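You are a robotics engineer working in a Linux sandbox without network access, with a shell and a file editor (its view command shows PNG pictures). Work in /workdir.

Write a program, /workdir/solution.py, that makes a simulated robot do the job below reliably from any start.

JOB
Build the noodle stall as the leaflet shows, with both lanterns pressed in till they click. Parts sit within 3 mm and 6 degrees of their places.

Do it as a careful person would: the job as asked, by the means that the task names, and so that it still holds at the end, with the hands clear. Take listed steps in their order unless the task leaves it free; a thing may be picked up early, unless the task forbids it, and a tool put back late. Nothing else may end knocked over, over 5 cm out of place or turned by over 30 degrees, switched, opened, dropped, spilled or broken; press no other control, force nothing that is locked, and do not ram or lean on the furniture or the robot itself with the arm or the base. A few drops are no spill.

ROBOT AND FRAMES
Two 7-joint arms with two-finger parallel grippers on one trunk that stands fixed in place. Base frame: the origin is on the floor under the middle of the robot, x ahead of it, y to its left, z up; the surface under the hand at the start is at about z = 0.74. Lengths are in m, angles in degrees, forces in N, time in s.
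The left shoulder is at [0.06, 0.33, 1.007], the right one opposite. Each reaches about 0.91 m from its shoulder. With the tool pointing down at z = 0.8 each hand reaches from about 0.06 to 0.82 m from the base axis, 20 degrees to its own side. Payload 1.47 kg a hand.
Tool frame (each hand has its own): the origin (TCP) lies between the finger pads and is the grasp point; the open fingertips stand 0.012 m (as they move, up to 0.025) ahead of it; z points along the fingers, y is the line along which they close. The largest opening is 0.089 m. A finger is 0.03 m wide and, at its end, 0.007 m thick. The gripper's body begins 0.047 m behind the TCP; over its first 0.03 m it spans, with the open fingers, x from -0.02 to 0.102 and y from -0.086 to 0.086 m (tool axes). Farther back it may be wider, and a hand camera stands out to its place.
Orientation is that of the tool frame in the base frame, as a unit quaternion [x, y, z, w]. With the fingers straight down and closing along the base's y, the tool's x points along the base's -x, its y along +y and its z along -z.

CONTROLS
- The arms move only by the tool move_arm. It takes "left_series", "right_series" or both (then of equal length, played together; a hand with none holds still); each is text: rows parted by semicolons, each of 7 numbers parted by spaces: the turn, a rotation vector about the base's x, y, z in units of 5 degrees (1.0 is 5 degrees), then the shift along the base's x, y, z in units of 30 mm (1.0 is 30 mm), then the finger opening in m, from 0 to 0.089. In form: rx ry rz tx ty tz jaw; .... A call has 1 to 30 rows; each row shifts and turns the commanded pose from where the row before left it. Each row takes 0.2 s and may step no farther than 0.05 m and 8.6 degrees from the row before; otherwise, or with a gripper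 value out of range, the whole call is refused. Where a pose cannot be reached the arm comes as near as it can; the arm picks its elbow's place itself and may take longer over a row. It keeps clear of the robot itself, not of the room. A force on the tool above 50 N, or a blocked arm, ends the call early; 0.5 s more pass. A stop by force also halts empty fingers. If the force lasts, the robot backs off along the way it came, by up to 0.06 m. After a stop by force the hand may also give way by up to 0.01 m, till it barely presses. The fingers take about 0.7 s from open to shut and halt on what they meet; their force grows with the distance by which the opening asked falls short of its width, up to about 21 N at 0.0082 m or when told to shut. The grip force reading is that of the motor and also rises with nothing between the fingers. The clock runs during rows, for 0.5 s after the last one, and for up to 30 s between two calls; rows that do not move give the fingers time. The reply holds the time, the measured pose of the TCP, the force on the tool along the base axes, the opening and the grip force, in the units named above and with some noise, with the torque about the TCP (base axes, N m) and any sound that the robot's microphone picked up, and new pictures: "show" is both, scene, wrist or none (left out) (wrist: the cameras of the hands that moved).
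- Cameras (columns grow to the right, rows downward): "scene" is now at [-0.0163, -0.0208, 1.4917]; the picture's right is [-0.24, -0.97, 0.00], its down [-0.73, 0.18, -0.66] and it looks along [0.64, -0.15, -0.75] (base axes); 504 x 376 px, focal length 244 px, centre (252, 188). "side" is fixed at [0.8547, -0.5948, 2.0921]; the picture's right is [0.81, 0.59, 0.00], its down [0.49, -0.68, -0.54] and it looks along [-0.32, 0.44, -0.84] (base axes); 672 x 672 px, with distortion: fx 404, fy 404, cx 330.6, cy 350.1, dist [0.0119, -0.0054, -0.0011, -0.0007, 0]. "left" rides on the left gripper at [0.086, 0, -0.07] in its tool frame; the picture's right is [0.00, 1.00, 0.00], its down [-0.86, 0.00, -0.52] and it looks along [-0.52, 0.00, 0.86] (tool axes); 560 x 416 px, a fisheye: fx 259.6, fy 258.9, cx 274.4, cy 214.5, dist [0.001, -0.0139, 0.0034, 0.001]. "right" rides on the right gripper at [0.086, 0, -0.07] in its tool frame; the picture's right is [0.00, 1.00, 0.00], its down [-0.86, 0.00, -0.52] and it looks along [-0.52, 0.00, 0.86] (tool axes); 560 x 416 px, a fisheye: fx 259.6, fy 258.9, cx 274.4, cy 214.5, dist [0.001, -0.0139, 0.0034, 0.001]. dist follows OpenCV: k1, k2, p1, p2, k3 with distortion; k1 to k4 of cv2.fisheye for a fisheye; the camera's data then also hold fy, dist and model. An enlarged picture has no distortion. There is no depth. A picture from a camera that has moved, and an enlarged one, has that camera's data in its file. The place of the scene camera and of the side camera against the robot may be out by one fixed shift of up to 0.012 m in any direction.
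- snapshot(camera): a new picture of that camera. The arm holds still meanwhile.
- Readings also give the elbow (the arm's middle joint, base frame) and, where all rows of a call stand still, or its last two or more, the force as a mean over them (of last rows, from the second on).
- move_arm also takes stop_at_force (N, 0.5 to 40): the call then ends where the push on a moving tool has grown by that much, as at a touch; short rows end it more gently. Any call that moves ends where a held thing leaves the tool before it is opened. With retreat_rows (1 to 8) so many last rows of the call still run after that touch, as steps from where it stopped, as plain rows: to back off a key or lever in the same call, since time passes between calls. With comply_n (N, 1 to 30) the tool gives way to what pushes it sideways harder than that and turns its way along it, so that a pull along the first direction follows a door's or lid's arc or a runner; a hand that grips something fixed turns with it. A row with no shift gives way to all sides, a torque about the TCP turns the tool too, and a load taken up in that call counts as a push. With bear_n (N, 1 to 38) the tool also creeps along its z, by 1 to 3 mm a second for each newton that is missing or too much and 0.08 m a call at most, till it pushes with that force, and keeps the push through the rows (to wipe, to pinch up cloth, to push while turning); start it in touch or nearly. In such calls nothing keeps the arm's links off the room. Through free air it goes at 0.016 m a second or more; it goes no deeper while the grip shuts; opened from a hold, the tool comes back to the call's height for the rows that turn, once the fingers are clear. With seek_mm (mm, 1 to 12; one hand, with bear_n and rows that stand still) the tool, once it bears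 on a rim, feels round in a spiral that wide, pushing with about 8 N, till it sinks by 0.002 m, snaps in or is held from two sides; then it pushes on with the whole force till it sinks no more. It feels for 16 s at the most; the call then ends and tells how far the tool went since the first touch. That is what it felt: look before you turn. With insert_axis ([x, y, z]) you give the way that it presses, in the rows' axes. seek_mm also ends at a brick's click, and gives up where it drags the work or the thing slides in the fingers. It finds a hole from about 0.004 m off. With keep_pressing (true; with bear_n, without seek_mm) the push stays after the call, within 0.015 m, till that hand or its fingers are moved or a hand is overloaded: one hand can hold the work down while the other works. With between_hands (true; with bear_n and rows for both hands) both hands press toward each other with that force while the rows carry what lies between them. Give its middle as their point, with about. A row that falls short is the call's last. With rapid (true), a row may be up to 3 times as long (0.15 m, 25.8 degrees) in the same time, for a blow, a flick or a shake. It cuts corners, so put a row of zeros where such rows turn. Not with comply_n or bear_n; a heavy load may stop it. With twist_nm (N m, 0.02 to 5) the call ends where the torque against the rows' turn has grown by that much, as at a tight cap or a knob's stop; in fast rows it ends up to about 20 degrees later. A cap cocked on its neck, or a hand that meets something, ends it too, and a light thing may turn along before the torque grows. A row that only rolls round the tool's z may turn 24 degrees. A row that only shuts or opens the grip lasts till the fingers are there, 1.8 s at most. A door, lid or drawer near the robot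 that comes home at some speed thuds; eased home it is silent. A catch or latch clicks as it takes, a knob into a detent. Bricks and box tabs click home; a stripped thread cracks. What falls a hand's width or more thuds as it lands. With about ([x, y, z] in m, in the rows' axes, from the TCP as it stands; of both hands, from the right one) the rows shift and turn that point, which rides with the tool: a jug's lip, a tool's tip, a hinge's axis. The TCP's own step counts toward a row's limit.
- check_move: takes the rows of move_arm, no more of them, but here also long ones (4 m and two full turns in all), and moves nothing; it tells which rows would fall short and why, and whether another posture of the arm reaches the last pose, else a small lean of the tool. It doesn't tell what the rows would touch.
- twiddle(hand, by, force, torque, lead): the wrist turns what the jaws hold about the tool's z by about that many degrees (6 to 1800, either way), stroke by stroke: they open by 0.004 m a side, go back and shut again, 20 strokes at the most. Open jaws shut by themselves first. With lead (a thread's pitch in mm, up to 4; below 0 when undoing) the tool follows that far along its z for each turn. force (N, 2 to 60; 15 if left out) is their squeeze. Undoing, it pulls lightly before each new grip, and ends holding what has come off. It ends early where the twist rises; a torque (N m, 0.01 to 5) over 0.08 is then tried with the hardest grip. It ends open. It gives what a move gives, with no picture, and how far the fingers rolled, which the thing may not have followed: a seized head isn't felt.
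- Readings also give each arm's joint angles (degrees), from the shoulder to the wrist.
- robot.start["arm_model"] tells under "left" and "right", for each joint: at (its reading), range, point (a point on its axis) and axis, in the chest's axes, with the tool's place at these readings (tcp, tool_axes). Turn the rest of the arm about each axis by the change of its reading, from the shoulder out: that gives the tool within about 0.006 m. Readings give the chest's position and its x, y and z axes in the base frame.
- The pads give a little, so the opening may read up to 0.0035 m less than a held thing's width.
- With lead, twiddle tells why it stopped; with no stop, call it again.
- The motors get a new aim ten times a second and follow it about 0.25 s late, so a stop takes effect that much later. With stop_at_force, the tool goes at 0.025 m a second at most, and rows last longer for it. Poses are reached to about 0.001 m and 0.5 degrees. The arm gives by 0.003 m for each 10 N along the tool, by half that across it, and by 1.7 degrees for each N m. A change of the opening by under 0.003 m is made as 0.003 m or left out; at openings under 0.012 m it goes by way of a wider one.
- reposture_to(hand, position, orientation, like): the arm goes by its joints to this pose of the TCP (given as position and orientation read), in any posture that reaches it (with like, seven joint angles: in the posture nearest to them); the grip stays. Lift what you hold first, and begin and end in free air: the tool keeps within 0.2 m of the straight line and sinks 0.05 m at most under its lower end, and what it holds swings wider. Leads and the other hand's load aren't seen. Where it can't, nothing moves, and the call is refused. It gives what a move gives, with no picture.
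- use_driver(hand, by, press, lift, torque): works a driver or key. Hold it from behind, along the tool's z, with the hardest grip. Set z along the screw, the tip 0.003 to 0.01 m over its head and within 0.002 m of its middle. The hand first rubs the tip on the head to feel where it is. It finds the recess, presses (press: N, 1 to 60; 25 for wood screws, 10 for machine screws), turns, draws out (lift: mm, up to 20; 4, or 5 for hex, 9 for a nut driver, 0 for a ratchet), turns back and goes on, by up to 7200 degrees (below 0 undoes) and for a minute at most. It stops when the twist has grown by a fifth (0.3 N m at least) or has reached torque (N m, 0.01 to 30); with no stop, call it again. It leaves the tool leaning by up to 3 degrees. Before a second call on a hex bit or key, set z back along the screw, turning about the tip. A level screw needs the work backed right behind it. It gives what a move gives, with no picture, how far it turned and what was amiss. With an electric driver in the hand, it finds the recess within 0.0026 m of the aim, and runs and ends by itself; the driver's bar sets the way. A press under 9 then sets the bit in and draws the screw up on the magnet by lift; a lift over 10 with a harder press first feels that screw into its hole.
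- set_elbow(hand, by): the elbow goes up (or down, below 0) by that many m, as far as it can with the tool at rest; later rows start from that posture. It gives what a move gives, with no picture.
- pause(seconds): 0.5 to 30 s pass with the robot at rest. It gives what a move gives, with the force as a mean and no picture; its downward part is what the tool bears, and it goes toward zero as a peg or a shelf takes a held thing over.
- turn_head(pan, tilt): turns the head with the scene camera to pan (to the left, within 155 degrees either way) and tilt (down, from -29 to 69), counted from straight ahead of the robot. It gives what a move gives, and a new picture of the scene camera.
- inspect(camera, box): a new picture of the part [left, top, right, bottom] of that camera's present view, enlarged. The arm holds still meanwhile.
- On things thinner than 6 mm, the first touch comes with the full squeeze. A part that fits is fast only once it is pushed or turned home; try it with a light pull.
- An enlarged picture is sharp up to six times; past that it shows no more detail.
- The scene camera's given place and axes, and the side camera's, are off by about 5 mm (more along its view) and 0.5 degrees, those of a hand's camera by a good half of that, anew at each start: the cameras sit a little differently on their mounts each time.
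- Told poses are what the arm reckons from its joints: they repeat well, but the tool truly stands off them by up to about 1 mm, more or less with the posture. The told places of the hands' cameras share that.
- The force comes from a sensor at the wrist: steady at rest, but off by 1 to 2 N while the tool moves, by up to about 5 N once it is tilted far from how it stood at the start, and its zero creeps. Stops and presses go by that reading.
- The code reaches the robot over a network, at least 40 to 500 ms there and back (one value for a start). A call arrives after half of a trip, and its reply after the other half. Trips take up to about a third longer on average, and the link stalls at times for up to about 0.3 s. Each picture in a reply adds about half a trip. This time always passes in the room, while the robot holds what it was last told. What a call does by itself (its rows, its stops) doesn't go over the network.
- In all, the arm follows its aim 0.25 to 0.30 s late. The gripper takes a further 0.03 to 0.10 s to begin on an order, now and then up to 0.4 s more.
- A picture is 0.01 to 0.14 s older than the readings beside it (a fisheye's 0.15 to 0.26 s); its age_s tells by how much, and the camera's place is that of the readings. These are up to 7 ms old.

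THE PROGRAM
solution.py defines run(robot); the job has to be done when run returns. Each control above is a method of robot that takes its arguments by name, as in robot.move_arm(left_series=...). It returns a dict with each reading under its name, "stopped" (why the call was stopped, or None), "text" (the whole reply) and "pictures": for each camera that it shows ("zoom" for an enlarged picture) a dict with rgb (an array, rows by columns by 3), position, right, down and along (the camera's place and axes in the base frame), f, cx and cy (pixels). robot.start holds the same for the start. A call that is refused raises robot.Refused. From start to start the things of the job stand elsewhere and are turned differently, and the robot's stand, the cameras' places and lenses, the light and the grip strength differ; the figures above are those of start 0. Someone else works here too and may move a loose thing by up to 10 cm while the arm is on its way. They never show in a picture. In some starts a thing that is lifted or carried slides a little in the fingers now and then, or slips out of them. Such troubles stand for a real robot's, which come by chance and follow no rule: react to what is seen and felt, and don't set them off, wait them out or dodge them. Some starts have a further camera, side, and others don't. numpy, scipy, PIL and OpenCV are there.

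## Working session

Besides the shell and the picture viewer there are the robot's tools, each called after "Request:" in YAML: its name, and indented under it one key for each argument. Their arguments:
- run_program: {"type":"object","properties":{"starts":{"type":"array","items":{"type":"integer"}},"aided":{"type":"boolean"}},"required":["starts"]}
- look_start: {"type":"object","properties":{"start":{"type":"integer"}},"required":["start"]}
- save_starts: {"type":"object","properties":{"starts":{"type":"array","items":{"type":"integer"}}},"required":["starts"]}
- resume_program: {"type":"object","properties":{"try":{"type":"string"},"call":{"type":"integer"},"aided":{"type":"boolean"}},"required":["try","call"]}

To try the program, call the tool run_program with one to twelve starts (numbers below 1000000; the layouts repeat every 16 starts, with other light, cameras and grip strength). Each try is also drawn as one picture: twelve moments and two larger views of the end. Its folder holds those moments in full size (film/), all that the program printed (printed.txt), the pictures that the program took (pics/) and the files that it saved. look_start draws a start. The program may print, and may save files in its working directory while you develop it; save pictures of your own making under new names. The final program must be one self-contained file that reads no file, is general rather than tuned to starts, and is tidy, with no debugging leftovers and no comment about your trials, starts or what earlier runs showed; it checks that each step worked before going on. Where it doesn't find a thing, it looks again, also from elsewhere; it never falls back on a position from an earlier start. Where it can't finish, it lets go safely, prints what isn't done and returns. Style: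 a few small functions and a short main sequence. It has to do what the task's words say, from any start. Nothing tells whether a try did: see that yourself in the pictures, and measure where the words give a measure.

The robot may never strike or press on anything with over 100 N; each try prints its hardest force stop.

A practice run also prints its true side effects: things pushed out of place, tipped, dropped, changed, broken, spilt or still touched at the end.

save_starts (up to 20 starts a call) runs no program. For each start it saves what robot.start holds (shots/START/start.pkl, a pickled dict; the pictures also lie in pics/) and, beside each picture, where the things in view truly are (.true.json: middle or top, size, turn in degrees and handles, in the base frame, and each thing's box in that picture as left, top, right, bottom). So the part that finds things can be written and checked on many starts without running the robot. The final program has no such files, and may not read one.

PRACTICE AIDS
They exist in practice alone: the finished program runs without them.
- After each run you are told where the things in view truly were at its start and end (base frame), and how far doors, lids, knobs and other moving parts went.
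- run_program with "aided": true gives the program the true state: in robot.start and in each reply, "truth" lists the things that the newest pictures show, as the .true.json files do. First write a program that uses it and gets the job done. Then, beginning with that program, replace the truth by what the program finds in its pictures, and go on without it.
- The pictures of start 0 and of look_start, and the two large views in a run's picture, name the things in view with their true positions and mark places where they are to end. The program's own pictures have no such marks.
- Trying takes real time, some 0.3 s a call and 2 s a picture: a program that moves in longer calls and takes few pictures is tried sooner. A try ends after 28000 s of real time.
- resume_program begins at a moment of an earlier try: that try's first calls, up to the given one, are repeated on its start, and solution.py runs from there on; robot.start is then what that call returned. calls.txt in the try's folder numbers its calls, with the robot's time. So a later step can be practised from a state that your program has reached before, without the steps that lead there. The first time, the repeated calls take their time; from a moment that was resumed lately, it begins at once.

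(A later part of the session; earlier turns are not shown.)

```bash
cd /workdir; cat src/d_arm.py src/e_plan.py
```

```text
# ---------------------------------------------------------------- the arms

DOWN = pose(turn=180 * Y)
LOOKING_JAW, WIDEST_JAW = 60, 88
STILL = [0] * 6


def fingertip(opening):
    """How far the fingertips stand ahead of the tool point."""
    return np.sqrt(55 ** 2 - (opening / 2 - 9) ** 2) - 29.9


@lru_cache(None)
def gripper(narrow, wide):
    """The room that the hand takes up, in the tool frame, while it opens from narrow to wide."""
    tip, root, solids = fingertip(narrow), fingertip(wide), []
    for side in PAIR:
        def ring(dx, outer, z):
            outer = min(wide / 2 + outer, 90)
            return oblong(dx, outer - narrow / 2, z, y=side * (outer + narrow / 2) / 2)
        solids += [Solid(BLACK, ring(31, 7, root - 45), ring(31, 7, tip - 3), ring(26, 7, tip)),
                   Solid(BLACK, ring(20, 13, root - 45), ring(20, 13, tip - 10)),
                   Solid(BLACK, ring(30, 19, root - 55), ring(30, 19, tip - 37)),
                   Solid(BLACK, ring(26, 55, -95), ring(26, 55, tip - 55), ring(26, 30, tip - 44))]
    solids += [Solid(WHITE, oblong(84, 112, -155), oblong(80, 112, -85), oblong(58, 110, -42, x=5)),
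               box(BLACK, 30, 50, -122, -78, x=-46), lathe(WHITE, (48, -290), (48, -155)),
               beam(BLACK, 34, (70, -61), (30, -115), (30, -145), (116, -100), (116, -61))]
    return Kind("hand", Shape(*solids), BLACK, downs=())


def steps_to(start, end, length, turn=6):
    """Poses on the straight way to the end, at most this far apart."""
    shift, about = end[:3, 3] - start[:3, 3], rotvec(end @ inv(start))
    count = int(max(norm(shift) / length, norm(about) / turn)) + 1
    shares = np.arange(1, count + 1)[:, None] / count
    return list(pose(start[:3, 3] + shares * shift, shares * about) @ pose(turn=rotvec(start)))


class Arm:
    """One arm with its gripper and camera. aim is the pose it was last told, T the pose it reports."""

    def __init__(self, robot, side):
        self.robot, self.side, self.load, self.drift = robot, side, None, np.eye(4)
        joints = robot.start["arm_model"][side]
        self.shoulder = (np.array(robot.start["chest position"]) + joints["point"][1]) * 1000
        self.roll_sign = np.sign(np.dot(joints["axis"][6], joints["tool_axes"][2]))
        self.turn_sign = np.sign(joints["axis"][0][2])
        self.read(robot.start)
        self.aim, self.jaw, self.bias = self.T, self.width, self.force
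        self.lens = robot.start["pictures"][side]
        self.mount, self.correction = inv(self.T) @ camera_pose(self.lens), np.eye(4)

    def read(self, reply):
        def value(name):
            return np.array(reply[f"{self.side}_{name}"], float)
        turn = Rotation.from_quat(value("orientation")).as_rotvec(degrees=True)
        self.T = self.drift @ pose(value("position") * 1000, turn)
        self.width, self.force = float(value("gripper_width")) * 1000, value("contact_force")
        self.elbow, self.joints = value("elbow") * 1000, value("joint angles")
        self.roll = self.roll_sign * self.joints[6]
        self.stopped, self.text = reply["stopped"], reply["text"]
        if self.load:
            self.load.T = self.T @ self.hold

    def posture(self, T):
        """With the elbow up: the strain of these tool poses (inf: out of reach), the roll, wrist and elbow."""
        axis = T[..., :3, 2]
        flange = T[..., :3, 3] - 247 * axis
        forearm = unit(flange - self.shoulder)
        for _ in range(5):
            offset = unit(forearm - dot(forearm, axis)[..., None] * axis)
            wrist = flange - 76 * offset
            out, reach = unit(wrist - self.shoulder), norm(wrist - self.shoulder, axis=-1)
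            up = unit(Z - out[..., 2:] * out)
            bend = np.arccos(((reach ** 2 + 351 ** 2 - 298 ** 2) / (702 * reach)).clip(-1, 1))[..., None]
            forearm = np.cos(bend + 0.22) * out - np.sin(bend + 0.22) * up
        roll = np.degrees(np.arctan2(-dot(offset, T[..., :3, 1]), dot(offset, T[..., :3, 0])))
        twist = angle(np.cross(axis, forearm), np.cross(out, up))
        limits = [(reach - 590) / 48, (310 - reach) / 48, (210 - norm((wrist - self.shoulder)[..., :2], axis=-1)) / 80,
                  (280 - norm(wrist - self.shoulder * (1, -1, 1), axis=-1)) / 100, (twist - 75) / 40,
                  (45 - angle(forearm, axis)) / 20, (angle(forearm, axis) - 130) / 22]
        strain = sum(np.where(limit > 1, np.inf, 2 * limit.clip(0) ** 2) for limit in limits)
        return strain, roll, wrist, wrist - 351 * (np.cos(bend) * out - np.sin(bend) * up)

    def strain(self, T):
        strain, roll = self.posture(T)[:2]
        return strain + np.interp(np.abs(roll), (120, 140, 160, 172), (0, 0.3, 1, 6), right=np.inf)

    def hand(self):
        return Thing(gripper(round(self.width), round(self.width)), self.T)

    def outline(self):
        """Points on the hand and on what it holds, in the tool frame."""
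        width = round(self.width if self.load else self.jaw)
        points = gripper(width, width).shape.outline
        return np.r_[points, carry(self.hold, self.load.shape.outline)] if self.load else points

    def rows(self, path):
        poses = np.array([self.aim, *path])
        return np.c_[rotvec(poses[1:] @ inv(poses[:-1])) / 5, np.diff(poses[:, :3, 3], axis=0) / 30]

    def series(self, rows):
        lines = (" ".join(f"{value:.5f}" for value in [*row, self.jaw / 1000]) for row in rows)
        return {f"{self.side}_series": "; ".join(lines)}

    def reaches(self, path):
        try:
            return "short" not in self.robot.check_move(**self.series(self.rows(path)))["text"]
        except self.robot.Refused:
            return False

    def send(self, rows, **options):
        self.read(self.robot.move_arm(**self.series(rows), **options))
        if self.load and self.width < (self.span + self.jaw) / 2:
            part, self.load, self.aim = self.load, None, self.T
            part.lost = True
            raise Trouble(f"the {part.kind.name} slipped out of the fingers")

    def play(self, poses, **options):
        """Run through the poses in one call. Returns how far from the last one the tool ends (inf: it was stopped)."""
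        self.send([*self.rows(poses), STILL], **options)
        offset = inv(poses[-1]) @ self.T
        off = np.inf if self.stopped else max(norm(offset[:3, 3]), 2 * norm(rotvec(offset)))
        self.aim = self.T if self.stopped or off > 1.8 and not options else poses[-1]
        return off

    def follow(self, path, **options):
        """Run through the poses, one a row, and let a lagging arm catch up. Returns whether it got to the end."""
        while path:
            path = steps_to(self.aim, path[0], 40, 8) + path[1:]
            poses, path = path[:29], path[29:]
            off = self.play(poses, **options)
            if 10 < off < 60 and not options and norm(self.force) < 10:
                off = self.play(steps_to(self.aim, poses[-1], 10))
            if off > 10:
                return False
        return True

    def move(self, T, length=20):
        if not self.follow(steps_to(self.aim, T, length)):
            raise Trouble(f"the {self.side} arm did not get through")

    def settle(self, T, within=0.35):
        """Move to the pose and take out what the readings say is left over."""
        self.move(T, 8)
        for _ in range(3):
            offset = inv(T) @ self.T
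            if norm((self.T - T)[:2, 3]) < within and norm(rotvec(offset)) < within:
                break
            self.move(self.aim @ inv(offset), 8)
        self.bias = self.force

    def lower(self, distance, force, length, way=-Z):
        """Go straight down, or that way, until something resists. Returns whether anything did."""
        start, before = self.aim, self.T
        if self.follow(steps_to(start, pose(distance * way) @ start, length), stop_at_force=force):
            return False
        self.aim = pose(dot((self.T - before)[:3, 3], way) * way) @ start
        return True

    def descend(self, T, length):
        """Move over the pose and go down to it, unless something resists. Returns whether it got there."""
        height = max(self.aim[2, 3] - T[2, 3], 0)
        self.move(raised(T, height), 8)
        return not self.lower(height, 6, length)

    def relax(self):
        """Give way until nothing pushes on the tool."""
        for _ in range(4):
            push = self.force - self.bias
            if norm(push) > 1.6:
                self.send([np.r_[0, 0, 0, push * 0.4 / 30], STILL])
        self.aim = self.T

    def press(self, force):
        """Push down with this force while giving way to the sides. Returns whether something clicked."""
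        self.send([STILL] * 8, bear_n=force, comply_n=1.5, insert_axis=[0, 0, -1])
        clicked = "snap" in self.text or "click" in self.text
        self.relax()
        return clicked

    def seek(self, radius, force):
        """Feel round for the hole under what the hand holds, and push it down there."""
        self.send([STILL], bear_n=force, seek_mm=radius, insert_axis=[0, 0, -1])
        self.relax()

    def dab(self, distance):
        """Go down very gently. Where something catches, try a little to one side after another."""
        start = self.aim
        for count in range(1, 20):
            if not self.lower(self.aim[2, 3] - start[2, 3] + distance, 1, 1):
                self.move(raised(start, -distance))
                return True
            aside = carry(spins(137.5 * count), 0.5 * count ** 0.5 * X)
            self.move(raised(pose(aside) @ start, self.aim[2, 3] - start[2, 3] + 1.5))
        return False

    def grip(self, opening):
        self.jaw = opening
        self.send([STILL])

    def lift_elbow(self):
        shortfall = self.posture(self.T)[3][2] - self.elbow[2]
        if shortfall > 20:
            self.read(self.robot.set_elbow(hand=self.side, by=(shortfall - 8) / 1000))
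            self.aim = self.T

    def twisted(self):
        return np.abs(self.joints[[0, 2, 4]]).max() > 110 or self.joints[5] < 10

    def untwist(self):
        """Change to a posture that leaves every joint room to turn. The hand must be in free air."""
        T = inv(self.drift) @ self.aim
        x, y, _ = T[:3, 3] - self.shoulder
        like = [40 + self.turn_sign * np.degrees(np.arctan2(y, x)), -35, -35, 125, -20, 80,
                self.roll_sign * self.posture(self.aim)[1]]
        with suppress(self.robot.Refused):
            self.read(self.robot.reposture_to(hand=self.side, position=(T[:3, 3] / 1000).tolist(), like=like,
                                              orientation=Rotation.from_matrix(T[:3, :3]).as_quat().tolist()))
            self.aim = self.T

    def look(self, points):
        """An enlarged picture that shows these points."""
        local = carry(inv(self.T @ self.mount), points)
        pixels = unit(local[:, :2]) * np.radians(angle(local, Z)).clip(0, 0.8)[:, None] * self.lens["f"]
        picture = enlarge(self.robot, self.side, self.lens, pixels)
        return View(picture, self.drift @ camera_pose(picture) @ self.correction, [self.hand()])

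    def correct(self, change):
        """Take it that the arm stands off its readings by this much more."""
        self.drift, self.T, self.aim = change @ self.drift, change @ self.T, change @ self.aim
        if self.load:
            self.load.T = self.T @ self.hold


class Head:
    """The head's camera. drift is how far it stands off its told pose."""

    def __init__(self, robot):
        self.robot, self.lens, self.drift = robot, robot.start["pictures"]["scene"], np.eye(4)

    def turn(self, pan):
        self.lens = self.robot.turn_head(pan=pan, tilt=48)["pictures"]["scene"]

    def look(self, points=None):
        """An enlarged picture that shows these points, or all that there is to see."""
        local = np.array([(-9, -9, 1), (9, 9, 1)]) if points is None else \
            carry(inv(self.drift @ camera_pose(self.lens)), points)
        picture = enlarge(self.robot, "scene", self.lens, local[:, :2] / local[:, 2:] * self.lens["f"])
        return View(picture, self.drift @ camera_pose(picture))

    def correct(self, change):
        self.drift = change @ self.drift


def enlarge(robot, camera, lens, pixels):
    """The part of a camera's view round these pixels, which are counted from its centre."""
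    size, centre = np.array(lens["rgb"].shape[1::-1]), np.array([lens["cx"], lens["cy"]])
    low, high = pixels.min(0) + centre, pixels.max(0) + centre
    half = np.maximum((high - low) / 2 + 10, 48).clip(0, size / 2)
    middle = ((low + high) / 2).clip(half, size - half)
    corners = np.r_[middle - half, middle + half].astype(int).tolist()
    return robot.inspect(camera=camera, box=corners)["pictures"]["zoom"]


# ---------------------------------------------------------------- planning

JAWS = pose(turn=180 * unit(X + Y))
GAP = 5


class Ground:
    """A height map of things, in cells of 1 mm, widened by several margins."""
    CORNER, SIZE, MARGINS = np.array([-200, -900]), np.array([1400, 1700]), (2, 5, 9, 16, 55)

    def __init__(self, things, level):
        heights = np.full(self.SIZE, level, np.float32)
        for thing in things:
            for solid in thing.shape.solids:
                corners = carry(thing.T, solid.corners)[:, :2] - self.CORNER
                low, high = (np.clip(v, 0, self.SIZE).astype(int) for v in (corners.min(0), corners.max(0) + 2))
                x, y = (axis + corner for axis, corner in zip(np.ogrid[low[0]:high[0], low[1]:high[1]], self.CORNER))
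                top, bottom = np.full(high - low, np.inf), np.full(high - low, -np.inf)
                for a, b, c, d in solid.planes @ inv(thing.T):
                    if c > 1e-4:
                        top = np.minimum(top, (a * x + b * y + d) / -c)
                    else:
                        bottom = np.maximum(bottom, (a * x + b * y + d) / max(-c, 1e-4))
                patch = heights[low[0]:high[0], low[1]:high[1]]
                np.maximum(patch, top, out=patch, where=top >= bottom)
        self.level, self.maps = level, {}
        for before, margin in zip((0,) + self.MARGINS, self.MARGINS):
            form = cv2.MORPH_ELLIPSE if margin < 20 else cv2.MORPH_RECT
            heights = cv2.dilate(heights, cv2.getStructuringElement(form, (2 * (margin - before) + 1,) * 2))
            self.maps[margin] = heights

    def overlap(self, points, margin):
        """How far each set of points must rise to clear everything within that margin sideways."""
        i, j = np.moveaxis((points[..., :2] - self.CORNER + 0.5).clip(0, self.SIZE - 1).astype(int), -1, 0)
        return (self.maps[margin][i, j] - points[..., 2]).max(-1)

    def has_room(self, shape, T):
        return np.mean(self.overlap(carry(T, shape.skin)[:, None], 2) > 5) < 0.15

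    def lay(self, shape, T):
        """The pose in which something laid down like this comes to rest, tilted by what lies under it."""
        middle = carry(T, shape.skin.mean(0))
< truncated lines 310-328 >
... return np.maximum(self.overlap(carry(poses, points), 16) + 14, self.arm_overlap(arm, poses))


def sweep(start, end, whole_turns, bulge, power):
    """Tool poses from start to end, turning about the vertical by so many whole turns more.

    The higher the power, the more upright the tool is on the way.
    """
    leans = [swing(-Z, T[:3, 2]) for T in (start, end)]
    begin, finish = (pose(turn=-lean) @ pose(turn=rotvec(T)) for lean, T in zip(leans, (start, end)))
    yaw, shift = rotvec(finish @ inv(begin))[2] + 360 * whole_turns, (end - start)[:3, 3]
    tilting = norm(leans[1] - leans[0]) if power == 1 else power * norm(leans, axis=1).max()
    t = np.linspace(0, 1, int(max((norm(shift) + 3 * norm(bulge)) / 24, (abs(yaw) + tilting) / 7)) + 2)[:, None]
    at = start[:3, 3] + t * shift + np.sin(np.pi * t) * bulge
    return pose(at, (1 - t) ** power * leans[0] + t ** power * leans[1]) @ spins(t[:, 0] * yaw) @ begin


def route(arm, end, ground, points, onward=()):
    """The lowest free way for the hand to that pose: straight up, across, and straight down.

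    The arm must be able to go on from there through the onward poses. None if there is no such way.
    """
    options = []
    for bulge, power, whole_turns in product((0 * X, -70 * X, 70 * X, 90 * Y, -90 * Y), (1, 4), (0, 1, -1)):
        path = sweep(arm.aim, end, whole_turns, bulge, power)
        roll = np.unwrap(arm.posture(path)[1], period=360)
        roll += 360 * np.round((arm.roll - roll[0]) / 360)
        over_loose = ground.level + 68 - carry(path, points)[..., 2].min(1)
        needed = path[:, 2, 3] + np.maximum(ground.rise(arm, path, points), over_loose).clip(0)
        apart = np.abs(np.subtract.outer(*[np.arange(len(path))] * 2))
        path[:, 2, 3] = (needed - 15 * (apart - 1).clip(0)).max(1)
        strain = arm.posture(path)[0].clip(0, 4).max() + (np.abs(roll[len(path) // 5:]).max() - 165).clip(0) / 10
        options.append((norm(bulge) + len(path) / 2 + np.ptp(np.r_[path[:, 2, 3], end[2, 3]]) + 20 * strain, path))
    for _, path in sorted(options, key=first)[:16]:
        if arm.reaches([*path[:-1:len(path) // 22 + 1], path[-1], end, *onward]):
            return steps_to(arm.aim, path[0], 20) + list(path) + steps_to(path[-1], end, 20)
    return None


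Grip = namedtuple("Grip", "pose width opening cost")


def grip_on(kind, frame, bite, gap, cost):
    """The grip that closes along the frame's x axis, comes along its -z and passes its origin by the bite."""
    points = carry(inv(frame), kind.shape.outline)
    between = points[(np.abs(points[:, 1]) < 15) & (points[:, 2] > -bite) & (points[:, 2] < 25)]
    width = int(round(np.ptp(between[:, 0]))) if len(between) else 0
    if not 3 < width < WIDEST_JAW - 2:
        return None
    T = frame @ pose((between[:, 0].max() - width / 2) * X) @ JAWS @ pose((bite - fingertip(width)) * Z)
    grip = Grip(T, width, min(max(width + 2 * gap, 16), WIDEST_JAW), cost)
    hand = open_hand(grip).shape
    clash = kind.shape.contains(carry(T, hand.outline)) or hand.contains(carry(inv(T), kind.shape.outline))
    return None if clash else grip


def open_hand(grip):
    return gripper(grip.width + 1, grip.opening)


@lru_cache(None)
def proper_grips(kind):
    """The grips by which such a part can be put in, in the part's frame."""
    pitches = range(-180, 180, 10) if kind.round else range(-40, 41, 10)
    grips = []
    for shift, pitch, flip, bite, aside in product(kind.shifts, pitches, (0, 180), kind.bites, kind.asides):
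        frame = pose(kind.hub + shift * Y, pitch * X) @ spins(flip) @ pose(aside * Y)
        end_on = max(0, 1 - angle(carry(frame, (0, 86, 70 + fingertip(kind.width) - bite)) - kind.hub, Z) / 40)
        cost = abs(shift) / 25 + abs(aside) / 14 + 2 * (1 - bite / kind.bites[0]) + 2 * end_on
        grips.append(grip_on(kind, frame, bite, GAP, cost))
    return [grip for grip in grips if grip]


@lru_cache(None)
def makeshift_grips(kind):
    """More grips, which are good enough to move such a part aside or hand it over."""
    grips, holds = [], [(0, kind.hub[2], X), *kind.holds]
    bites = (8, 4, 2) if kind.round else (8, 4, 2, 0, -1.5)
    for (y, z, across), pitch, flip, bite in product(holds, range(-180, 180, 15), (0, 180), bites):
        frame = pose((0, y, z), swing(X, across)) @ pose(turn=pitch * X) @ spins(flip)
        grips.append(grip_on(kind, frame, bite, 3, 1 + 6 / max(bite, 1.5)))
    return proper_grips(kind) + [grip for grip in grips if grip]


class Station:
    """A place where a part is taken or put down, with the tool's poses there for each grip.

    failures are the arms and tool poses that did not work here before.
    """

    def __init__(self, kind, T, grips, ground, failures=()):
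        lying = kind.round and abs(T[2, 2]) < 0.9
        level = spins(np.degrees(np.arctan2(-T[2, 0], T[2, 1])) if lying else 0)
        self.kind, self.grips, self.ground, self.failures, self.known = kind, grips, ground, failures, {}
        self.tools = T @ level @ kind.turns @ np.array([grip.pose for grip in grips])[:, None]

    def awkward(self, arm):
        """For each grip and each of the part's turns, what speaks against it for this arm."""
        if arm not in self.known:
            lean, cant = angle(self.tools[..., :3, 2], -Z), np.abs(self.tools[..., 2, 1])
            doubt = sum(1.5 + 3 * (dot(self.tools[..., :3, :3], tool[:3, :3]).sum(-1) > 2.8)
                        for other, tool in self.failures if other is arm)
            ruled_out = (lean > 62) | (cant > 0.3) & self.kind.round
            cost = np.where(ruled_out, np.inf, lean / 40 + (lean / 45) ** 2 + 10 * cant + doubt)
            tools = self.tools[np.isfinite(cost)]
            cost[np.isfinite(cost)] += arm.strain(tools) + arm.strain(raised(tools, 60 + self.kind.sink))
            self.known[arm] = cost
        return self.known[arm]

    def choices(self, arm, grip):
        """The tool poses with this grip that the arm can take, and their whole costs."""
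        if (arm, grip) not in self.known:
            cost = self.awkward(arm)[grip]
            tools = self.tools[grip][np.isfinite(cost)]
            cost = cost[np.isfinite(cost)] + self.ground.crowding(arm, tools, open_hand(self.grips[grip]))
            self.known[arm, grip] = tools[np.isfinite(cost)], cost[np.isfinite(cost)]
        return self.known[arm, grip]

    def options(self, arm):
        """For each grip that the arm can take here: its cost, the grip and the tool pose."""
        choices = [(grip, *self.choices(arm, i)) for i, grip in enumerate(self.grips)]
        return [(grip.cost + costs.min(), grip, tools[costs.argmin()]) for grip, tools, costs in choices if len(tools)]


# An arm takes a part from here to there, or drags it if there is no grip. relay is the other arm's transfer from there.
Transfer = namedtuple("Transfer", "cost arm grip here there final relay", defaults=(np.inf, *[None] * 4, True, None))


def plan_transfer(start, end, arms):
    """The best arm, and its poses here and there, to take a part from one station to another in one grip."""
    best, costs = Transfer(), np.array([grip.cost for grip in start.grips])
    for rank, arm in enumerate(arms):
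        least = rank + costs + start.awkward(arm).min(1) + end.awkward(arm).min(1)
        for grip in np.argsort(least):
            if least[grip] >= best.cost:
                break
            here, cost_here = start.choices(arm, grip)
            there, cost_there = end.choices(arm, grip) if len(here) else ((), ())
            if len(there):
                rolls = arm.posture(here)[1][:, None], arm.posture(there)[1]
                turning = np.abs(rolls[0] - rolls[1]) / 300 + np.abs(rolls[0] - arm.roll) / 600
                total = rank + costs[grip] + cost_here[:, None] + cost_there + turning
                i, j = np.unravel_index(np.argmin(total), total.shape)
                if total[i, j] < best.cost:
                    best = Transfer(total[i, j], arm, start.grips[grip], here[i], there[j])
    return best


def free_places(part, stages, base, ground):
    """Pairs of poses on the mat to let the part go in and for it to rest in, near and well clear ones first."""
    places = np.array(list(product(range(-210, 61, 30), range(-390, 391, 30), [MAT_TOP], range(0, 360, 30))))
    pairs = base @ pose(places[:, :3], places[:, 3:] * Z)[:, None, None] @ np.array(stages)
    pairs = np.random.default_rng(part.detours).permutation(pairs.reshape(-1, 2, 4, 4))[:2500]
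    x, y, _ = np.moveaxis(carry(inv(base) @ pairs[:, 1], part.shape.corners), -1, 0)
    on_mat = ((x > (-205 if part.kind.round else -230)) & (x < 80) & (np.abs(y) < 410)).all(1)
    pairs = pairs[on_mat & (ground.overlap(carry(pairs[:, 1], part.shape.outline), 16) < 1)]
    crowding = ground.overlap(carry(pairs[:, 1], part.shape.corners), 55).clip(10)
    return pairs[np.argsort(crowding + norm(pairs[:, 1, :3, 3] - part.hub, axis=1) / 10)]


def plan_direct(part, goal, arms, ground):
    """The transfer that takes the part to the goal in one grip."""
    end = Station(part.kind, goal, proper_grips(part.kind), ground, part.failed_puts)
    return plan_transfer(Station(part.kind, part.T, end.grips, ground, part.failed_takes), end, arms)


def plan_detour(part, goal, arms, base, ground):
    """The transfer to a place on the mat from which the part can be taken to the goal."""
    kind, best = part.kind, Transfer()
    start = Station(kind, part.T, makeshift_grips(kind), ground, part.failed_takes)
    end = Station(kind, goal, proper_grips(kind), ground, part.failed_puts)
    if plan_transfer(start, start, arms).arm:
        for tried, (T, rest) in enumerate(free_places(part, kind.stages, base, ground)[:150]):
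            if tried > 20 and best.cost < 40 + 6 * part.detours:
                break
            cost = 2 + 6 * part.detours + min(plan_transfer(Station(kind, rest, end.grips, ground), end, arms).cost, 40)
            if cost < best.cost:
                move = plan_transfer(start, Station(kind, raised(T, 3), start.grips, ground), arms)
                best = min(best, move._replace(cost=cost + move.cost, final=False), key=first)
    return best


def plan_put_back(arm, base, ground):
    """Tool poses in which to let go of the held part: first where it came from, then at free places on the mat."""
    part, kind, width = arm.load, arm.load.kind, round(arm.span)
    yield raised(part.origin, 3) @ inv(arm.hold)
    yield raised(part.origin, 3) @ inv(arm.first_hold)
    grips = [Grip(inv(arm.hold), width, width + 2 * GAP, 0)]
    for stages in (kind.stages, [(kind.stand(-Z), kind.rests[0])]):
        for T, _ in free_places(part, stages, base, ground):
            yield from (tool for _, _, tool in Station(kind, raised(T, 3), grips, ground).options(arm))


def hands_apart(one, other):
    """Whether each of two hands can come to its grip on a part, and leave, while the other is there."""
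    backs = pose(np.outer((0, -25, -50), Z))
    return not any(open_hand(a).shape.contains(carry(inv(a.pose) @ b.pose @ backs, open_hand(b).shape.outline), 6)
                   for a, b in ((one, other), (other, one)))


def plan_handover(part, goal, arms, ground):
    """The transfer that holds the part out in the air, for the other hand to take it to the goal."""
    kind, best = part.kind, Transfer()
    start = Station(kind, part.T, makeshift_grips(kind), ground, part.failed_takes)
    end = Station(kind, goal, proper_grips(kind), ground, part.failed_puts)
    meetings = pose((400, 0, ground.level + 310), Rotation.random(3000, 0).as_rotvec(degrees=True)) @ pose(-kind.hub)

    def effort(arm, grip):
        tools = meetings @ grip.pose
        return arm.strain(tools) + (angle(tools[:, :3, 2], (100, -arm.shoulder[1], -300)) / 30) ** 2

    for giver, taker in (arms, arms[::-1]):
        pairs = [(20 + a[0] + b[0], *a[1:], *b[1:]) for a, b in product(start.options(giver), end.options(taker))]
        for cost, edgewise, here, proper, there in sorted(pairs, key=first)[:400]:
            edgewise = edgewise._replace(pose=inv(part.T) @ here)
            if cost + 1 < best.cost and hands_apart(edgewise, proper):
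                costs = cost + effort(giver, edgewise) + effort(taker, proper)
                T = meetings[costs.argmin()]
                relay = Transfer(0, taker, proper, T @ proper.pose, there)
                move = Transfer(costs.min(), giver, edgewise, here, T @ edgewise.pose, False, relay)
                best = min(best, move, key=first)
    return best


def plan_drag(part, arms, ground, floor):
    """The stroke with shut fingers on top of the part that gets it best clear of other things."""
    points, best = carry(part.T, part.shape.outline), Transfer()
    top = points[points[:, 2] > points[:, 2].max() - 1].mean(0)
    shifts = np.multiply.outer((20, 35, 50), carry(spins(range(0, 360, 15)), X)).reshape(-1, 3)
    touching = [(ground.overlap((points + share * shifts[:, None])[:, :, None], margin) > 2).mean(1)
                for share, margin in [*product((0.2, 0.4, 0.6, 0.8, 1), (2, 5)), (1, 9), (1, 16)]]
    tools = pose(top + (fingertip(0) + 1) * Z) @ spins(range(0, 360, 15)) @ DOWN
    for arm, (cost, shift) in product(arms, zip(30 * sum(touching) + norm(shifts, axis=1) / 50, shifts)):
        if np.isfinite(floor((top + 2 * shift)[None])):
            ends = tools, pose(shift) @ tools
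            costs = cost + sum(arm.strain(T) + ground.crowding(arm, T, gripper(0, 0)) for T in ends)
            T = tools[costs.argmin()]
            best = min(best, Transfer(costs.min(), arm, None, T, pose(shift) @ T, False), key=first)
    return best


def plan_look(point, arms, ground, things, distance, slant, roll, aside):
    """The arm and the tool pose to see the point from about that distance and slant, at about that roll."""
    leans = [0 * X] + [lean * carry(spins(way), X) for lean in (12, 25, 40) for way in range(0, 360, 30)]
    turns = (pose(turn=leans)[:, None] @ spins(range(0, 360, 15)) @ DOWN).reshape(-1, 4, 4)
    hand, options = gripper(LOOKING_JAW, LOOKING_JAW).shape.outline, []
    for (rank, arm), stretch in product(enumerate(arms), (1, 1.3, 1.7)):
        cameras = turns @ arm.mount
        sight = unit(cameras[:, :3, :3] @ (aside, -0.14, 1))
        poses = pose(point - stretch * distance * sight - cameras[:, :3, 3]) @ turns
        wanted = arm.roll if roll is None else roll
        costs = (2 * rank + 5 * (stretch - 1) + arm.strain(poses) + angle(turns[:, :3, 2], -Z) / 40
                 + np.abs(angle(sight, -Z) - slant) / 15 + np.abs(arm.posture(poses)[1] - wanted) / 60)
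        options += [(cost, arm, T) for cost, T in zip(costs, poses) if cost < np.inf]
    for screens, (_, arm, T) in product((things, []), sorted(options, key=first)[:1500]):
        if ground.rise(arm, T, hand) < 0 and not hidden(point[None], (T @ arm.mount)[:3, 3], screens)[0]:
            return arm, T
    raise Trouble("no free place to look from")
```

```bash
cd /workdir; cat src/f_bench.py
```

```text
# ---------------------------------------------------------------- the bench

SHOULDER = Kind("shoulder", Shape(lathe(WHITE, (85, -400), (85, 70))), WHITE, downs=())
TABLE_HEIGHT = 740
SPOTS = [(-180, -170, 20), (-180, -420, 20), (80, -420, 20), (80, -170, 20),
         (40, 100, 20), (20, 320, 20), (-180, 320, 20), (-180, 70, 20)]

# How far a pose may be off, in shifts and turns.
TUMBLED = (7, 7, 7, 10, 10, 7)                  # a part that fell
SPOTTED = (3, 3, 3, 4, 4, 5)                    # one that was just found by its colour
RESTING = (4, 4, 1.5, 2, 2, 5)                  # one that was seen from afar
STEADY = (1, 1, 0.7, 0.7, 0.7, 1)               # one that stands in a known place
HELD = (2, 0.7, 2, 1.5, 3, 1.5)                 # one in the hand, along the tool's axes
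SLID = np.array((7, 0.7, 7, 1.5, 10, 1.5))      # one that slid in the fingers
TIED = (2, 2, 1.5, 0.1, 0.1, 0.3)               # the base, since a camera last saw it


class Bench:
    """What the robot knows of its bench, and its means of looking and moving there."""

    def __init__(self, robot):
        self.head, self.arms, self.busy = Head(robot), [Arm(robot, "right"), Arm(robot, "left")], None
        self.base, self.leaflet, self.parts = Thing(BASE), Thing(LEAFLET), [Thing(kind) for kind, _ in PACKED]

    def things(self, *without):
        """Everything whose place is known, but for these."""
        fixed = [Thing(SHOULDER, pose(arm.shoulder)) for arm in self.arms] + [Thing(BENCH, self.base.T)]
        fixed += [arm.hand() for arm in self.arms if arm.load and arm.load not in without]
        return [t for t in fixed + [self.base, self.leaflet] + self.parts if t.T is not None and t not in without]

    def ground(self, *without):
        return Ground(self.things(*without), self.base.T[2, 3] + TABLE_TOP)

    def floor(self, points, level=None):
        """The height of the table, mat or base under these points (NaN off the table); the mat's for None."""
        if level:
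            return level if points is None else np.where(norm(points[:, :2], axis=1) < 1000, level, np.nan)
        if points is None:
            return self.base.T[2, 3] + MAT_TOP
        x, y, _ = carry(inv(self.base.T), points[:, :2] @ np.eye(2, 3)).T
        zones = [(abs(x + 20) < 85) & (abs(y) < 100), (abs(x + 75.5) < 163.5) & (abs(y) < 418),
                 (abs(x - 50) < 335) & (abs(y) < 620) & ((x < 110) | (y > -360))]
        heights = self.base.T[2, 3] + np.select(zones, (0, MAT_TOP, TABLE_TOP), np.nan)
        if self.leaflet.T is not None:
            x, y, _ = carry(inv(self.leaflet.T), points[:, :2] @ np.eye(2, 3) + self.leaflet.T[2, 3] * Z).T
            heights[(x > 0) & (abs(y) < 210)] = np.nan
        return heights

    def headroom(self, arm, T, least):
        """How far over that pose the hand, and what it holds, is in free air."""
        return max(least, self.ground(arm.load).rise(arm, T, arm.outline()))

    def travel(self, arm, T, onward=()):
        """Take the hand, and what it holds, to that pose. The other arm is put out of the way first."""
        if self.busy not in (arm, None):
            self.park(self.busy)
        self.busy = arm
        self.arms.sort(key=lambda other: other is not arm)
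        if not self.steer(arm, T, onward):
            self.park(arm)
            self.busy = arm
            if not self.steer(arm, T, onward):
                raise Trouble(f"there is no free way for the {arm.side} arm")

    def steer(self, arm, T, onward=()):
        arm.lift_elbow()
        path = route(arm, T, self.ground(arm.load), arm.outline(), onward)
        if path and not arm.follow(path):
            raise Trouble(f"the {arm.side} arm did not get through")
        arm.lift_elbow()
        return bool(path)

    def parking(self, arm):
        """A pose out of the other arm's way, from which the hand's camera sees the base."""
        aside = np.clip(arm.shoulder[1], max(-250, self.base.T[1, 3] - 460 - arm.shoulder[1]), 250)
        at = arm.shoulder + (np.sqrt(310 ** 2 - aside ** 2), aside, 220)
        x, y, _ = self.base.hub - at
        return pose(at, np.degrees(np.arctan2(y, x)) * Z) @ pose(turn=-20 * Y) @ DOWN @ pose(200 * Z)

    def park(self, arm):
        arm.jaw = arm.jaw if arm.load else WIDEST_JAW
        if not self.steer(arm, self.parking(arm)):
            arm.move(raised(arm.aim, max(0, self.base.T[2, 3] + 380 - arm.T[2, 3])))
            arm.untwist()
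            if not self.steer(arm, self.parking(arm)):
                raise Trouble(f"the {arm.side} arm cannot get out of the way")
        if arm.twisted():
            arm.untwist()
        self.busy = None

    def look_at(self, point, radius, distance=250, slant=22, roll=None, aside=0, arms=None, past=()):
        """Bring a hand camera before the point and picture what lies round it."""
        arm, T = plan_look(point, arms or self.arms, self.ground(), self.things(*past), distance, slant, roll, aside)
        arm.jaw = LOOKING_JAW
        self.travel(arm, T)
        return arm.look(point + circle(radius, 0))

    def colours(self, view, known):
        """The view's colour names, with TABLE for what is pale beside the mat."""
        names = view.colours(known)
        pale = np.argwhere(np.isin(names, (PALE, WHITE)))
        on_mat = self.floor(view.on_level(pale[:, ::-1], self.floor(None))) > self.floor(None) - 1
        names[tuple(pale[~on_mat].T)] = TABLE
        return names

    def find(self, part, views):
        """Search the pictures for a part whose place is not known. Returns whether it was found."""
        kind, others, ground, fell = part.kind, self.things(part), self.ground(part), part.origin is not None
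        colours, best = [self.colours(view, others) for view in views], (1.0, None)
        poses = guesses(kind, kind.rests + kind.leans * (fell and len(views) > 1), views, colours, self.floor)
        likely = [T for T in (part.T, part.origin, *poses) if T is not None and ground.has_room(part.shape, T)]
        trials = [(T, SPOTTED) for T in likely[:10]]
        for T in poses[:12] if fell else ():
            trials.append((T if ground.has_room(part.shape, T) else ground.lay(part.shape, T), TUMBLED))
        for part.T, spread in trials:
            support = fit(part, views, others, spread)
            support = support if spread is SPOTTED else fit(part, views, others, SPOTTED) - 0.05
            on_table = np.isfinite(self.floor(carry(part.T, part.shape.skin))).mean() > 0.7
            whole = not fell or any(view.shows(view.project(part.corners)).all() for view in views)
            if on_table and whole and support > (0.68 if fell and not kind.round else 0.55):
                fill = colour_fill(part.shape, part.T[None], views, colours)[0]
                best = max(best, (support + fill, part.T), key=first)
        part.T, part.lost = best[1], False
        if part.T is None:
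            return False
        if kind is ROOF:
            part.T = max(part.T @ spins((0, 180)), key=lambda T: ribbing(T, views))
        sunk = self.floor(part.hub[None])[0] - part.corners[:, 2].min()
        part.T = raised(part.T, sunk if 0 < sunk < 4 else 0)
        return True

    def search(self, part):
        """Look for a part that is not where it was thought to be: there first, then all over the bench."""
        spots, looks, views, before = carry(self.base.T, SPOTS), [], [], part.T
        if before is not None:
            last = np.r_[part.hub[:2], spots[0, 2]]
            spots = spots[np.argsort(norm(spots - last, axis=1))]
            looks += product([last], [(0, None), (35, -50), (35, 50)])
        looks += [*zip(spots, cycle([(0, None), (35, None)])), *zip(spots, cycle([(35, -90), (35, 90)]))]
        for spot, (slant, roll) in looks:
            part.T = before
            views.append(self.look_at(spot, 170, 260, slant, roll))
            if self.find(part, views[-3:]):
                return
        raise DeadEnd(f"the {part.kind.name} is not to be seen")

    def watch(self, arm, points):
        """Pictures of these points on the stall from this arm, the other arm and the head, all tied to the base."""
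        whole, result = np.r_[carry(self.base.T, PLATE.corners), points], []
        for eye in (*sorted(self.arms, key=lambda other: other is not arm), self.head):
            views = [eye.look(whole)] + ([eye.look(points)] if eye is arm else [])
            for view in views:
                view.screens = [arm.hand()]
            if self.tie(eye, views) or eye is arm:
                result += views
        return result

    def tie(self, eye, views):
        """Correct a camera's pose by the base, if its pictures show enough of that. Returns whether they do."""
        seen, others = Thing(BASE, self.base.T), self.things(self.base)
        shown = carry(inv(seen.T), visible_edges(seen, views[0], others)[0])[:, :2]
        if not len(shown) or np.ptp(shown, axis=0).min() < 50 or fit(seen, views, others, TIED) < 0.55:
            return False
        change = self.base.T @ inv(seen.T)
        eye.correct(change)
        for view in views:
            view.T = change @ view.T
        return True

    def find_base(self):
        """Find the base with the head camera. If need be, turn the head and take the hands from before it."""
        for pan in (0, -30, 30, 0):
            for T in self.base_guesses(self.head.look())[:4]:
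                self.base.T = self.spot_base(self.head.look(carry(T, circle(220, 0))))
                if self.base.T is not None:
                    return
            self.head.turn(pan)
            for arm in self.arms:
                arm.follow(steps_to(arm.aim, pose(arm.shoulder + (320, 0, 60), rotvec(arm.aim)), 20))
        raise Trouble("the base is not to be seen")

    def base_guesses(self, view):
        return guesses(BASE_ON_MAT, BASE_ON_MAT.rests, [view], [view.colours([])],
                       lambda points: self.floor(points, TABLE_HEIGHT))

    def spot_base(self, view):
        return best_fit(BASE, self.base_guesses(view), [view], (8, 8, 5, 0, 0, 4), 0.6)

    def find_leaflet(self):
        """Clear the arms from before the head camera and find the leaflet, which stands behind the base."""
        for arm in self.arms:
            _, y, z = carry(inv(self.base.T), arm.T[:3, 3])
            arm.move(pose((0, max(0, -450 - y), max(0, 300 - z))) @ arm.aim)
        for arm in self.arms[::-1]:
            self.park(arm)
        view = self.head.look(carry(self.base.T, box(WHITE, 400, 600, -30, 280, 100).corners))
        fit(self.base, [view], [], (4, 4, 4, 0, 0, 2))
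        poses = [self.base.T @ pose((x, y, TABLE_TOP), yaw * Z)
                 for x, y, yaw in product((120, 180), (-50, 0, 50, 100), (-4, 4, 12))]
        self.leaflet.T = best_fit(LEAFLET, poses, [view], (25, 20, 2, 0, 1, 5), 0.5)

    def calibrate(self, arm, leading):
        """Find how the hand's camera sits on its mount, and the base's pose, from several sides."""
        looks = [(30, -125, 0.5), (20, -60, -0.5), (25, 0, 0.5), (48, 60, 0), (30, 125, -0.5)]
        views, before = [], self.base.T
        for slant, roll, aside in looks if arm.roll < 0 else reversed(looks):
            view = self.look_at(carry(self.base.T, -20 * X), 135, 240, slant, roll, aside, [arm], [self.base])
            seen = self.spot_base(view)
            if seen is not None:
                self.base.T = seen if leading else self.base.T
                views.append(view)
        if len(views) < 2:
            raise Trouble(f"the {arm.side} hand's camera does not show the base")
        told, seen = views[0].T, Thing(BASE, self.base.T)
        for _ in range(2):
            fit(seen, views, [], (4, 4, 4, 0.05, 0.05, 1), camera_spread=(3, 3, 3, 0.3, 0.3, 0.3))
        arm.correction = inv(told) @ views[0].T
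        if leading:
            change, self.base.T = seen.T @ inv(before), seen.T
            self.head.correct(change)
            if self.leaflet.T is not None:
                self.leaflet.T = change @ self.leaflet.T
        arm.correct(self.base.T @ inv(seen.T))

    def survey(self):
        """Look over the whole bench for the parts."""
        views = [self.look_at(spot, 200, 300) for spot in carry(self.base.T, SPOTS)]
        if self.leaflet.T is not None:
            fit(self.leaflet, views, self.things(self.leaflet), (12, 8, 0.5, 0, 0.5, 2))
        for part, (_, rack) in zip(self.parts, PACKED):
            part.T = rack and self.base.T @ pose(rack)
        for part in self.parts:
            if part.T is None:
                self.find(part, views)
```

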